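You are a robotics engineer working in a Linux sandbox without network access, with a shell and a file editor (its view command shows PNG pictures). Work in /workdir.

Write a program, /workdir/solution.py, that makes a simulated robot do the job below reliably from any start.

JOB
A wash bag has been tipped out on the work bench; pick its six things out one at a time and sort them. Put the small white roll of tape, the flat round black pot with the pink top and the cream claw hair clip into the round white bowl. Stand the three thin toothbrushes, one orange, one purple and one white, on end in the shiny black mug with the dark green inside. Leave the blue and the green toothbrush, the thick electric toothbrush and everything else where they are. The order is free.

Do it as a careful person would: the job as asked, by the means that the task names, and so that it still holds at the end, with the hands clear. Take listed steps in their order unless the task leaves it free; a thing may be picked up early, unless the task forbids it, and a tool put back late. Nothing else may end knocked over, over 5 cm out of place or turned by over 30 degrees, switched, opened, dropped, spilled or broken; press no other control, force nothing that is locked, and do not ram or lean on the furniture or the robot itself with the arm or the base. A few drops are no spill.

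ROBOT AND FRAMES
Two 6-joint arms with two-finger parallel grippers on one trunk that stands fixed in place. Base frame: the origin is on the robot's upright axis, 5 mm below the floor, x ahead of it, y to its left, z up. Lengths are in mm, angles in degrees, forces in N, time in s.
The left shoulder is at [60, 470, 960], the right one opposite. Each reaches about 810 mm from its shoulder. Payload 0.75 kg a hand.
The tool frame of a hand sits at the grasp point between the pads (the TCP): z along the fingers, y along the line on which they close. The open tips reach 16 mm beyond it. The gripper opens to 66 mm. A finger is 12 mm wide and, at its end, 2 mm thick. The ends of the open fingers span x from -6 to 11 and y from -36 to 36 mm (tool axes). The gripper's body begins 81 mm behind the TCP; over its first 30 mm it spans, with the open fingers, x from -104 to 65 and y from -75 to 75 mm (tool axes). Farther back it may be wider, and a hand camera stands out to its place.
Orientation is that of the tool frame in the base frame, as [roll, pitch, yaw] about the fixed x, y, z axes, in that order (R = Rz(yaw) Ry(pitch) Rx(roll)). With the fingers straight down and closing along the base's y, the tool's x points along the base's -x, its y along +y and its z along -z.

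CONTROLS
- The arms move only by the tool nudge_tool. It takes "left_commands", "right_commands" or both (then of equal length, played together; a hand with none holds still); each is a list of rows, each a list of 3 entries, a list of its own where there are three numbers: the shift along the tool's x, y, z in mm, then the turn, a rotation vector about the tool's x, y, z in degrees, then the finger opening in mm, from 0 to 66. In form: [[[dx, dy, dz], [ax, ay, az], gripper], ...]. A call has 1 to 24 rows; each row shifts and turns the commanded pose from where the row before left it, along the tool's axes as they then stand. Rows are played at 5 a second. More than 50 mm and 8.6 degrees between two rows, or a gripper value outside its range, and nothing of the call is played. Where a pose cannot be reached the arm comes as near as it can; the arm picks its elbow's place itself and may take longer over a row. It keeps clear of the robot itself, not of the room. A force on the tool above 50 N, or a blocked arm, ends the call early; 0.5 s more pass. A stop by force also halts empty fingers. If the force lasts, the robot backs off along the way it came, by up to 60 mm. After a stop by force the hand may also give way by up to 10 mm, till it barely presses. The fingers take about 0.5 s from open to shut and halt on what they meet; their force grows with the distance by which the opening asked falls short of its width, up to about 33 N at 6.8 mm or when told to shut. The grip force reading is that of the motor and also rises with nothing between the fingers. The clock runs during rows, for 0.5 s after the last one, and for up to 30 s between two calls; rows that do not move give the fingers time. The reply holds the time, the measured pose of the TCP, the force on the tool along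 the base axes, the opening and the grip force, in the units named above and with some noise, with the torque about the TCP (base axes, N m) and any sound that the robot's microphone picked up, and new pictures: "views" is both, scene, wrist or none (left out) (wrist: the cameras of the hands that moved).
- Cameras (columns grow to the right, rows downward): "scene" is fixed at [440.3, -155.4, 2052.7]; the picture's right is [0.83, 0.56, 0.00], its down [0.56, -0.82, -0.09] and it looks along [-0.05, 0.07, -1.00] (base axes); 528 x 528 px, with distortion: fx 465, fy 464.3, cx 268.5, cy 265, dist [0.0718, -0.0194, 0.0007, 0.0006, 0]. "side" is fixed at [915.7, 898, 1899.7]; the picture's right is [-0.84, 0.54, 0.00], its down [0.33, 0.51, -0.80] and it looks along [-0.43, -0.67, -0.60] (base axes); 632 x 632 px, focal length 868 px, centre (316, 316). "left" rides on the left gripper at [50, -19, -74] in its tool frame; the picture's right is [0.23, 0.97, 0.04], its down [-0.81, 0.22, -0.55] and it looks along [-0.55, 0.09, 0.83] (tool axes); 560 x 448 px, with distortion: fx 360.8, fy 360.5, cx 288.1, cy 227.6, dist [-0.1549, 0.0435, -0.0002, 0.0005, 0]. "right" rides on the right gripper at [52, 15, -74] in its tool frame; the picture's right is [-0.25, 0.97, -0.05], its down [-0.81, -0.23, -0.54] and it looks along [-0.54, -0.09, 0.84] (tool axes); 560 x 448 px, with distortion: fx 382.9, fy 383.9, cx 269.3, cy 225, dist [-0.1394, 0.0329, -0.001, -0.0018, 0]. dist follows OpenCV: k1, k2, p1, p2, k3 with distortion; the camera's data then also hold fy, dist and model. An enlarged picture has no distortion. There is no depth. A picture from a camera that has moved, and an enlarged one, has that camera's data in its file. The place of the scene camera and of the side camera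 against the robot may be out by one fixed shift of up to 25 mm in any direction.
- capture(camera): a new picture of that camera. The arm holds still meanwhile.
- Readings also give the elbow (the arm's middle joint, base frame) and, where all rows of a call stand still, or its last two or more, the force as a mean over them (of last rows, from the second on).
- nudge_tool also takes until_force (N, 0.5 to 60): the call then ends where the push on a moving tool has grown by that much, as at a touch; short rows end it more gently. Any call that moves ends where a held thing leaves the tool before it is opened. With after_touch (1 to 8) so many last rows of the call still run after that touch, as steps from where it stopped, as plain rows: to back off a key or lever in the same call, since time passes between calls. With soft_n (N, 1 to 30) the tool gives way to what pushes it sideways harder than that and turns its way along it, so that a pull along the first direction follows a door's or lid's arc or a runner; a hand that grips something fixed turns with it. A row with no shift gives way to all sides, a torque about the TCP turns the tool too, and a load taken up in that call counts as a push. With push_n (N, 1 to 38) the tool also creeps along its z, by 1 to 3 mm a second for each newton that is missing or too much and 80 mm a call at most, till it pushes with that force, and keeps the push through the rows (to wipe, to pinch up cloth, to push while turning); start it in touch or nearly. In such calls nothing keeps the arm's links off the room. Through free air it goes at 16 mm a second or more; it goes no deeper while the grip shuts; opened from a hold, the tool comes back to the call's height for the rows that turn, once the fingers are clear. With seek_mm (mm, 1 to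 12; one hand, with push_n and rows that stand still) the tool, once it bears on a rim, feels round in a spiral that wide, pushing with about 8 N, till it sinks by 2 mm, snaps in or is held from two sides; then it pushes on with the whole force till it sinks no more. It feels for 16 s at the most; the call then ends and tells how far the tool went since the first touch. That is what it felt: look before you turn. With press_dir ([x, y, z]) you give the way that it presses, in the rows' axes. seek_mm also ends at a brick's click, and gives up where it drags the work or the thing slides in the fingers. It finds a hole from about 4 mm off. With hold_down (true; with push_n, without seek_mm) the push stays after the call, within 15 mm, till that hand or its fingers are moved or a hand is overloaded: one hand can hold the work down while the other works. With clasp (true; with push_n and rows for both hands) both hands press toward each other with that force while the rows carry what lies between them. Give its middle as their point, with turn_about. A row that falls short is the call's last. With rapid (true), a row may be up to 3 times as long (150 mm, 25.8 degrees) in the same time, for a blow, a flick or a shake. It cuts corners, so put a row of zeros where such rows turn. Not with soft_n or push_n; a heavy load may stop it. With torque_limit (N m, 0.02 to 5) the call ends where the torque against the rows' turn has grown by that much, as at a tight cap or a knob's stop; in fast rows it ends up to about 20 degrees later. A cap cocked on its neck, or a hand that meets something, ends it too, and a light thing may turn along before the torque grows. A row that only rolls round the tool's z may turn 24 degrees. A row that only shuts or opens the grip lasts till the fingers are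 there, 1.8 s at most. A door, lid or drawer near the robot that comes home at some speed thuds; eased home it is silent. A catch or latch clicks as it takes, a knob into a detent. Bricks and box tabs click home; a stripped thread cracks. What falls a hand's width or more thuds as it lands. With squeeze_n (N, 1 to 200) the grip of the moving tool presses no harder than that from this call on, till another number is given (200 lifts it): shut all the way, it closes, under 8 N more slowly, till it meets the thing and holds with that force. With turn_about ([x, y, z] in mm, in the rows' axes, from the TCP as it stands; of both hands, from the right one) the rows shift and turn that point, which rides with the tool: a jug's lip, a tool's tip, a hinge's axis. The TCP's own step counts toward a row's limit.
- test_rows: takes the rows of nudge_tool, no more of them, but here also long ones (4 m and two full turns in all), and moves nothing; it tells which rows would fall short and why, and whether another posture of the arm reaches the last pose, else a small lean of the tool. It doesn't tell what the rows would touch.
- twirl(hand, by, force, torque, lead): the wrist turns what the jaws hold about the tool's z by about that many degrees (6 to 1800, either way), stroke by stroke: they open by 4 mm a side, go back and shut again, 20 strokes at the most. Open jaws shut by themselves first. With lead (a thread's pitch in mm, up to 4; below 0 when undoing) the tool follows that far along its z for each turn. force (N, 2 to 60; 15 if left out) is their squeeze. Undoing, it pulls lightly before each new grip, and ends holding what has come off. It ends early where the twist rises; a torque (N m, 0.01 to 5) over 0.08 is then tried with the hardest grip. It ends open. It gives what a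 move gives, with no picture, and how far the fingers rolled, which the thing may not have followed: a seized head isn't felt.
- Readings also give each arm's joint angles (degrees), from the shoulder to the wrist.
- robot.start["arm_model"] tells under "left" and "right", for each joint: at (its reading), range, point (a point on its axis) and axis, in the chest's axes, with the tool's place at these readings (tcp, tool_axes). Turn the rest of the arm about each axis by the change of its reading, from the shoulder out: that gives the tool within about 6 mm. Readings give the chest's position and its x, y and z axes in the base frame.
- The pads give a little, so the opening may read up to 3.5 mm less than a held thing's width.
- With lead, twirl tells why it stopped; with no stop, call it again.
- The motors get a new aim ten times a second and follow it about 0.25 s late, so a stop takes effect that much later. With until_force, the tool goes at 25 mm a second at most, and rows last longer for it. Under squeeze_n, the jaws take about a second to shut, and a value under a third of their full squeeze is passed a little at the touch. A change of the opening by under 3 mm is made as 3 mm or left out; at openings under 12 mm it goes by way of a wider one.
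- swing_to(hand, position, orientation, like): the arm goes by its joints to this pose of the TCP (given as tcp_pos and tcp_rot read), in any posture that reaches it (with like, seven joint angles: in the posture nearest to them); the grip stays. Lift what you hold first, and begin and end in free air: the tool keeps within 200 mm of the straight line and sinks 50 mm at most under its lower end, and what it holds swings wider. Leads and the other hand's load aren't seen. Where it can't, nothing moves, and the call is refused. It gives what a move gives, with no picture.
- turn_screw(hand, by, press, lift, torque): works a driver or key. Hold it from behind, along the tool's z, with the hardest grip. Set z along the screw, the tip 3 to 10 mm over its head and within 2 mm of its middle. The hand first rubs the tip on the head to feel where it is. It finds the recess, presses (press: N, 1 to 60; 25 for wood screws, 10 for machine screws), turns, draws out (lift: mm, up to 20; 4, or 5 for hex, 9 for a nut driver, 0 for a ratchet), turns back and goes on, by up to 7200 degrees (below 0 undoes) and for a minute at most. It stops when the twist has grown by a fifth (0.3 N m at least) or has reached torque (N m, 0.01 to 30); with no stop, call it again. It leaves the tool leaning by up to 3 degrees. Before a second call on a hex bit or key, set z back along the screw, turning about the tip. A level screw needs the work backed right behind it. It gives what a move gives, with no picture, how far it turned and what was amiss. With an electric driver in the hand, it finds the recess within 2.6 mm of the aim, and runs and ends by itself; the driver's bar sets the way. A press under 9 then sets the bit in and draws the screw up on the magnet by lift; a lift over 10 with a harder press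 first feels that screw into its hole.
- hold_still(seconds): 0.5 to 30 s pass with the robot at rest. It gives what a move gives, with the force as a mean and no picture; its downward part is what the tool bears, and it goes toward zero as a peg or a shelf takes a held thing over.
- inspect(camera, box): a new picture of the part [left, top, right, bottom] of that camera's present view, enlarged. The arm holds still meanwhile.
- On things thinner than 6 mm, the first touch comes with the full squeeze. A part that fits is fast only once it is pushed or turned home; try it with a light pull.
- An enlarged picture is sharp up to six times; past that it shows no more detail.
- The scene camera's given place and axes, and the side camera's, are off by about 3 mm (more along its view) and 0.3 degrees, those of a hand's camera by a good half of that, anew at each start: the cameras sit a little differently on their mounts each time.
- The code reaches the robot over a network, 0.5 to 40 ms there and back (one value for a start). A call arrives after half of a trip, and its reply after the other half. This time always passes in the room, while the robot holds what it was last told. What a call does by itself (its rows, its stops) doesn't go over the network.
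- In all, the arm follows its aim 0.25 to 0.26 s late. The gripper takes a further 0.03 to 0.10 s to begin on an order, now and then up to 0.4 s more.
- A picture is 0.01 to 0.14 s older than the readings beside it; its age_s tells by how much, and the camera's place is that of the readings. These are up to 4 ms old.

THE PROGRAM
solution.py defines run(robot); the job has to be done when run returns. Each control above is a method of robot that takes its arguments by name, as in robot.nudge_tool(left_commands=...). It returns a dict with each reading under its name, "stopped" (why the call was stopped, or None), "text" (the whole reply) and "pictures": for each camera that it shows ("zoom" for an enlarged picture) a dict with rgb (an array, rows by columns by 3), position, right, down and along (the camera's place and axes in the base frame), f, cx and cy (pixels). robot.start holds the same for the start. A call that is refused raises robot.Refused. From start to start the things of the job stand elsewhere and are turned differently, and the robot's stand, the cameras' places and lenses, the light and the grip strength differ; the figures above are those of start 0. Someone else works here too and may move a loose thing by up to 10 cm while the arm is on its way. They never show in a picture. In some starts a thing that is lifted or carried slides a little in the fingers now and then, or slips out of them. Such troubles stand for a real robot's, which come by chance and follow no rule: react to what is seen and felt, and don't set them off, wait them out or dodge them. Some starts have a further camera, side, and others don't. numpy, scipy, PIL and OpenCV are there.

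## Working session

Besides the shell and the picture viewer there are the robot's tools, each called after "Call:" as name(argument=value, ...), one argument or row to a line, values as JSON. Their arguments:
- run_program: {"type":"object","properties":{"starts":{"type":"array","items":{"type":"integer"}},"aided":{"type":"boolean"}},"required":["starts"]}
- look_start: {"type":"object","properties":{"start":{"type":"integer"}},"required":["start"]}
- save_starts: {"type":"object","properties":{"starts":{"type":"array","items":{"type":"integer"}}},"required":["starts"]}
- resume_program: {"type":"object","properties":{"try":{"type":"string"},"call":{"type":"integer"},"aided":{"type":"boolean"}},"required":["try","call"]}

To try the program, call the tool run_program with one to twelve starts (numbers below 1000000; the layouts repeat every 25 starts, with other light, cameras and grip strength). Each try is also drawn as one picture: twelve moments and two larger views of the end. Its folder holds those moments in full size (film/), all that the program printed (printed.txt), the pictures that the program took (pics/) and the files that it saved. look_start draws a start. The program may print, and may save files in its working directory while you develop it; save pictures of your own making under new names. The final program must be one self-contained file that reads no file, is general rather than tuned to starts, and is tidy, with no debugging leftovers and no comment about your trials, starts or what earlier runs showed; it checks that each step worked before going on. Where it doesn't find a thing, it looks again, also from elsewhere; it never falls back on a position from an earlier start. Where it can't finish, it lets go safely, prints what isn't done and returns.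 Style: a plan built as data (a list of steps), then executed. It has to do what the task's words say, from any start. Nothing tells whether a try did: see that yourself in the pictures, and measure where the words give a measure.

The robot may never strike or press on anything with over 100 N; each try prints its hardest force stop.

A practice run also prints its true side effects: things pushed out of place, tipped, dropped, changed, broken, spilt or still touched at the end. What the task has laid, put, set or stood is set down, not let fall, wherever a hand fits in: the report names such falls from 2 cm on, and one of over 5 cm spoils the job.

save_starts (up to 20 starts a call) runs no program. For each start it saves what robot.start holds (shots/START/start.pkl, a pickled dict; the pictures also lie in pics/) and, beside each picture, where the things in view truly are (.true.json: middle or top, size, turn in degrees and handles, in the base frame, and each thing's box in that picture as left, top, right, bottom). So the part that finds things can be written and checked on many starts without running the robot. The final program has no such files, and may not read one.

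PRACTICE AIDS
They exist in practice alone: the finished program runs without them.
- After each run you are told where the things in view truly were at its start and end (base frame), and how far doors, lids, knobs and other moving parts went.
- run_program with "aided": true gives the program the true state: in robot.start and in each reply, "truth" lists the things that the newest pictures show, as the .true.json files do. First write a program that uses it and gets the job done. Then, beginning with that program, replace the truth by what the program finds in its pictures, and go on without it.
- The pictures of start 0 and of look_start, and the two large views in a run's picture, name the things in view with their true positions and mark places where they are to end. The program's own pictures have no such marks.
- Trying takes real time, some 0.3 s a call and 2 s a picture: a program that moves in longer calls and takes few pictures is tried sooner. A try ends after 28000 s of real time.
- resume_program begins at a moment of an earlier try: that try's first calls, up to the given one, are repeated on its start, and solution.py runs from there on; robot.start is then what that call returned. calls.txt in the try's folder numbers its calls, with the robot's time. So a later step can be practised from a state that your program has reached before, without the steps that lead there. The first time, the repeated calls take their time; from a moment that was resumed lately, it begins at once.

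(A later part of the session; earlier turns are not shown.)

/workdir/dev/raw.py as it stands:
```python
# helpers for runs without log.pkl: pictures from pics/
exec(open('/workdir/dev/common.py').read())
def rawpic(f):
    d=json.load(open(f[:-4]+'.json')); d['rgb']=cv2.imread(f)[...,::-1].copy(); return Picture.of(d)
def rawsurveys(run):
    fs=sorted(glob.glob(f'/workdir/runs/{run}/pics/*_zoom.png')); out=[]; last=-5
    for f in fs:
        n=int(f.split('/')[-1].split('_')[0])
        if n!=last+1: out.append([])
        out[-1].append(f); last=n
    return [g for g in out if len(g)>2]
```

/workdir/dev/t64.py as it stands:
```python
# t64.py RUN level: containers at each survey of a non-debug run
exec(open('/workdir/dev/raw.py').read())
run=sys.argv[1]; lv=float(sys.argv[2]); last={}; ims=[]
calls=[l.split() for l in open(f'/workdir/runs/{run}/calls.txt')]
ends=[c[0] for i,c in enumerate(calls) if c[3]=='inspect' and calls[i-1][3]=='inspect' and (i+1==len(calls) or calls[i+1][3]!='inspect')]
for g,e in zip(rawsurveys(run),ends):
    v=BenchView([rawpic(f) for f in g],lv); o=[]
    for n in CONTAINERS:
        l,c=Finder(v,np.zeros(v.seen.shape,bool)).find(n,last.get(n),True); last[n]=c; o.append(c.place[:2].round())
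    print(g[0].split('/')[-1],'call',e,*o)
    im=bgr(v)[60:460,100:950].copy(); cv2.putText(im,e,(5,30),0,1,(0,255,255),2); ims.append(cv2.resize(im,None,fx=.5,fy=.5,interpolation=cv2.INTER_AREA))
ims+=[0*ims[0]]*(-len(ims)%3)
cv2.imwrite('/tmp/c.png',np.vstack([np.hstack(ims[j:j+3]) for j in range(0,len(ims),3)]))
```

View /tmp/a.png

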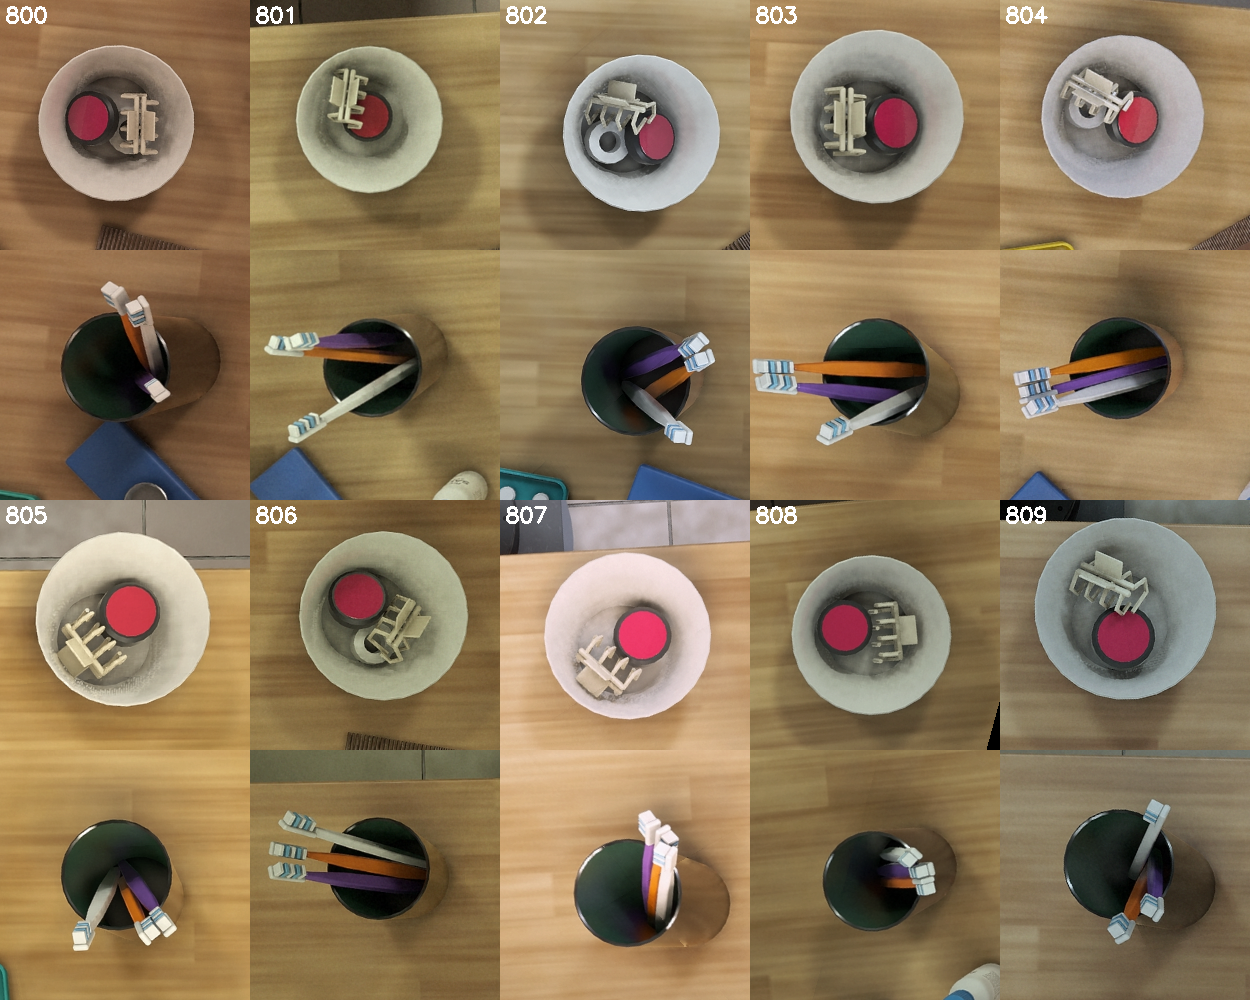

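View /workdir/runs/053_start800/film.png

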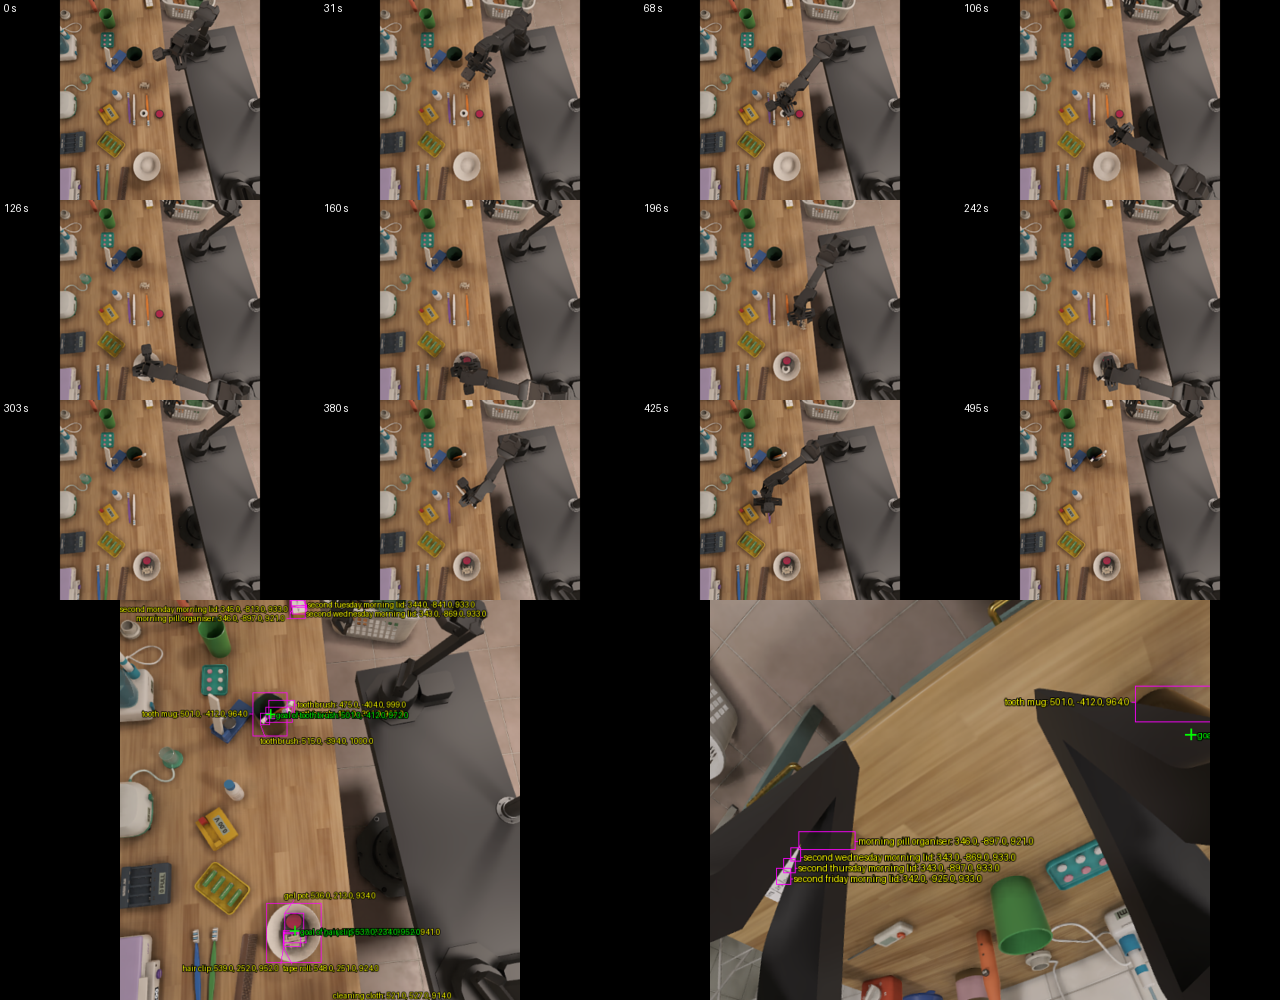

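```bash
cd /workdir && export OMP_NUM_THREADS=1; md5sum solution.py; timeout 200 python dev/t64.py 053_start800 918 | cut -c1-230
```

```text
56d050ff0d5c317c5569f22a7858f9a8  solution.py
003_zoom.png call 8 [533. 225.] [ 494. -429.]
059_zoom.png call 53 [533. 225.] [ 494. -429.]
091_zoom.png call 81 [533. 225.] [ 494. -429.]
122_zoom.png call 109 [533. 225.] [ 494. -429.]
153_zoom.png call 137 [533. 225.] [ 494. -429.]
185_zoom.png call 166 [533. 225.] [ 494. -429.]
219_zoom.png call 197 [533. 225.] [ 494. -429.]
246_zoom.png call 222 [533. 225.] [ 494. -429.]
263_zoom.png call 239 [533. 225.] [ 494. -429.]
295_zoom.png call 269 [533. 225.] [ 494. -429.]
326_zoom.png call 298 [533. 225.] [ 494. -429.]
358_zoom.png call 329 [533. 225.] [ 494. -429.]
```

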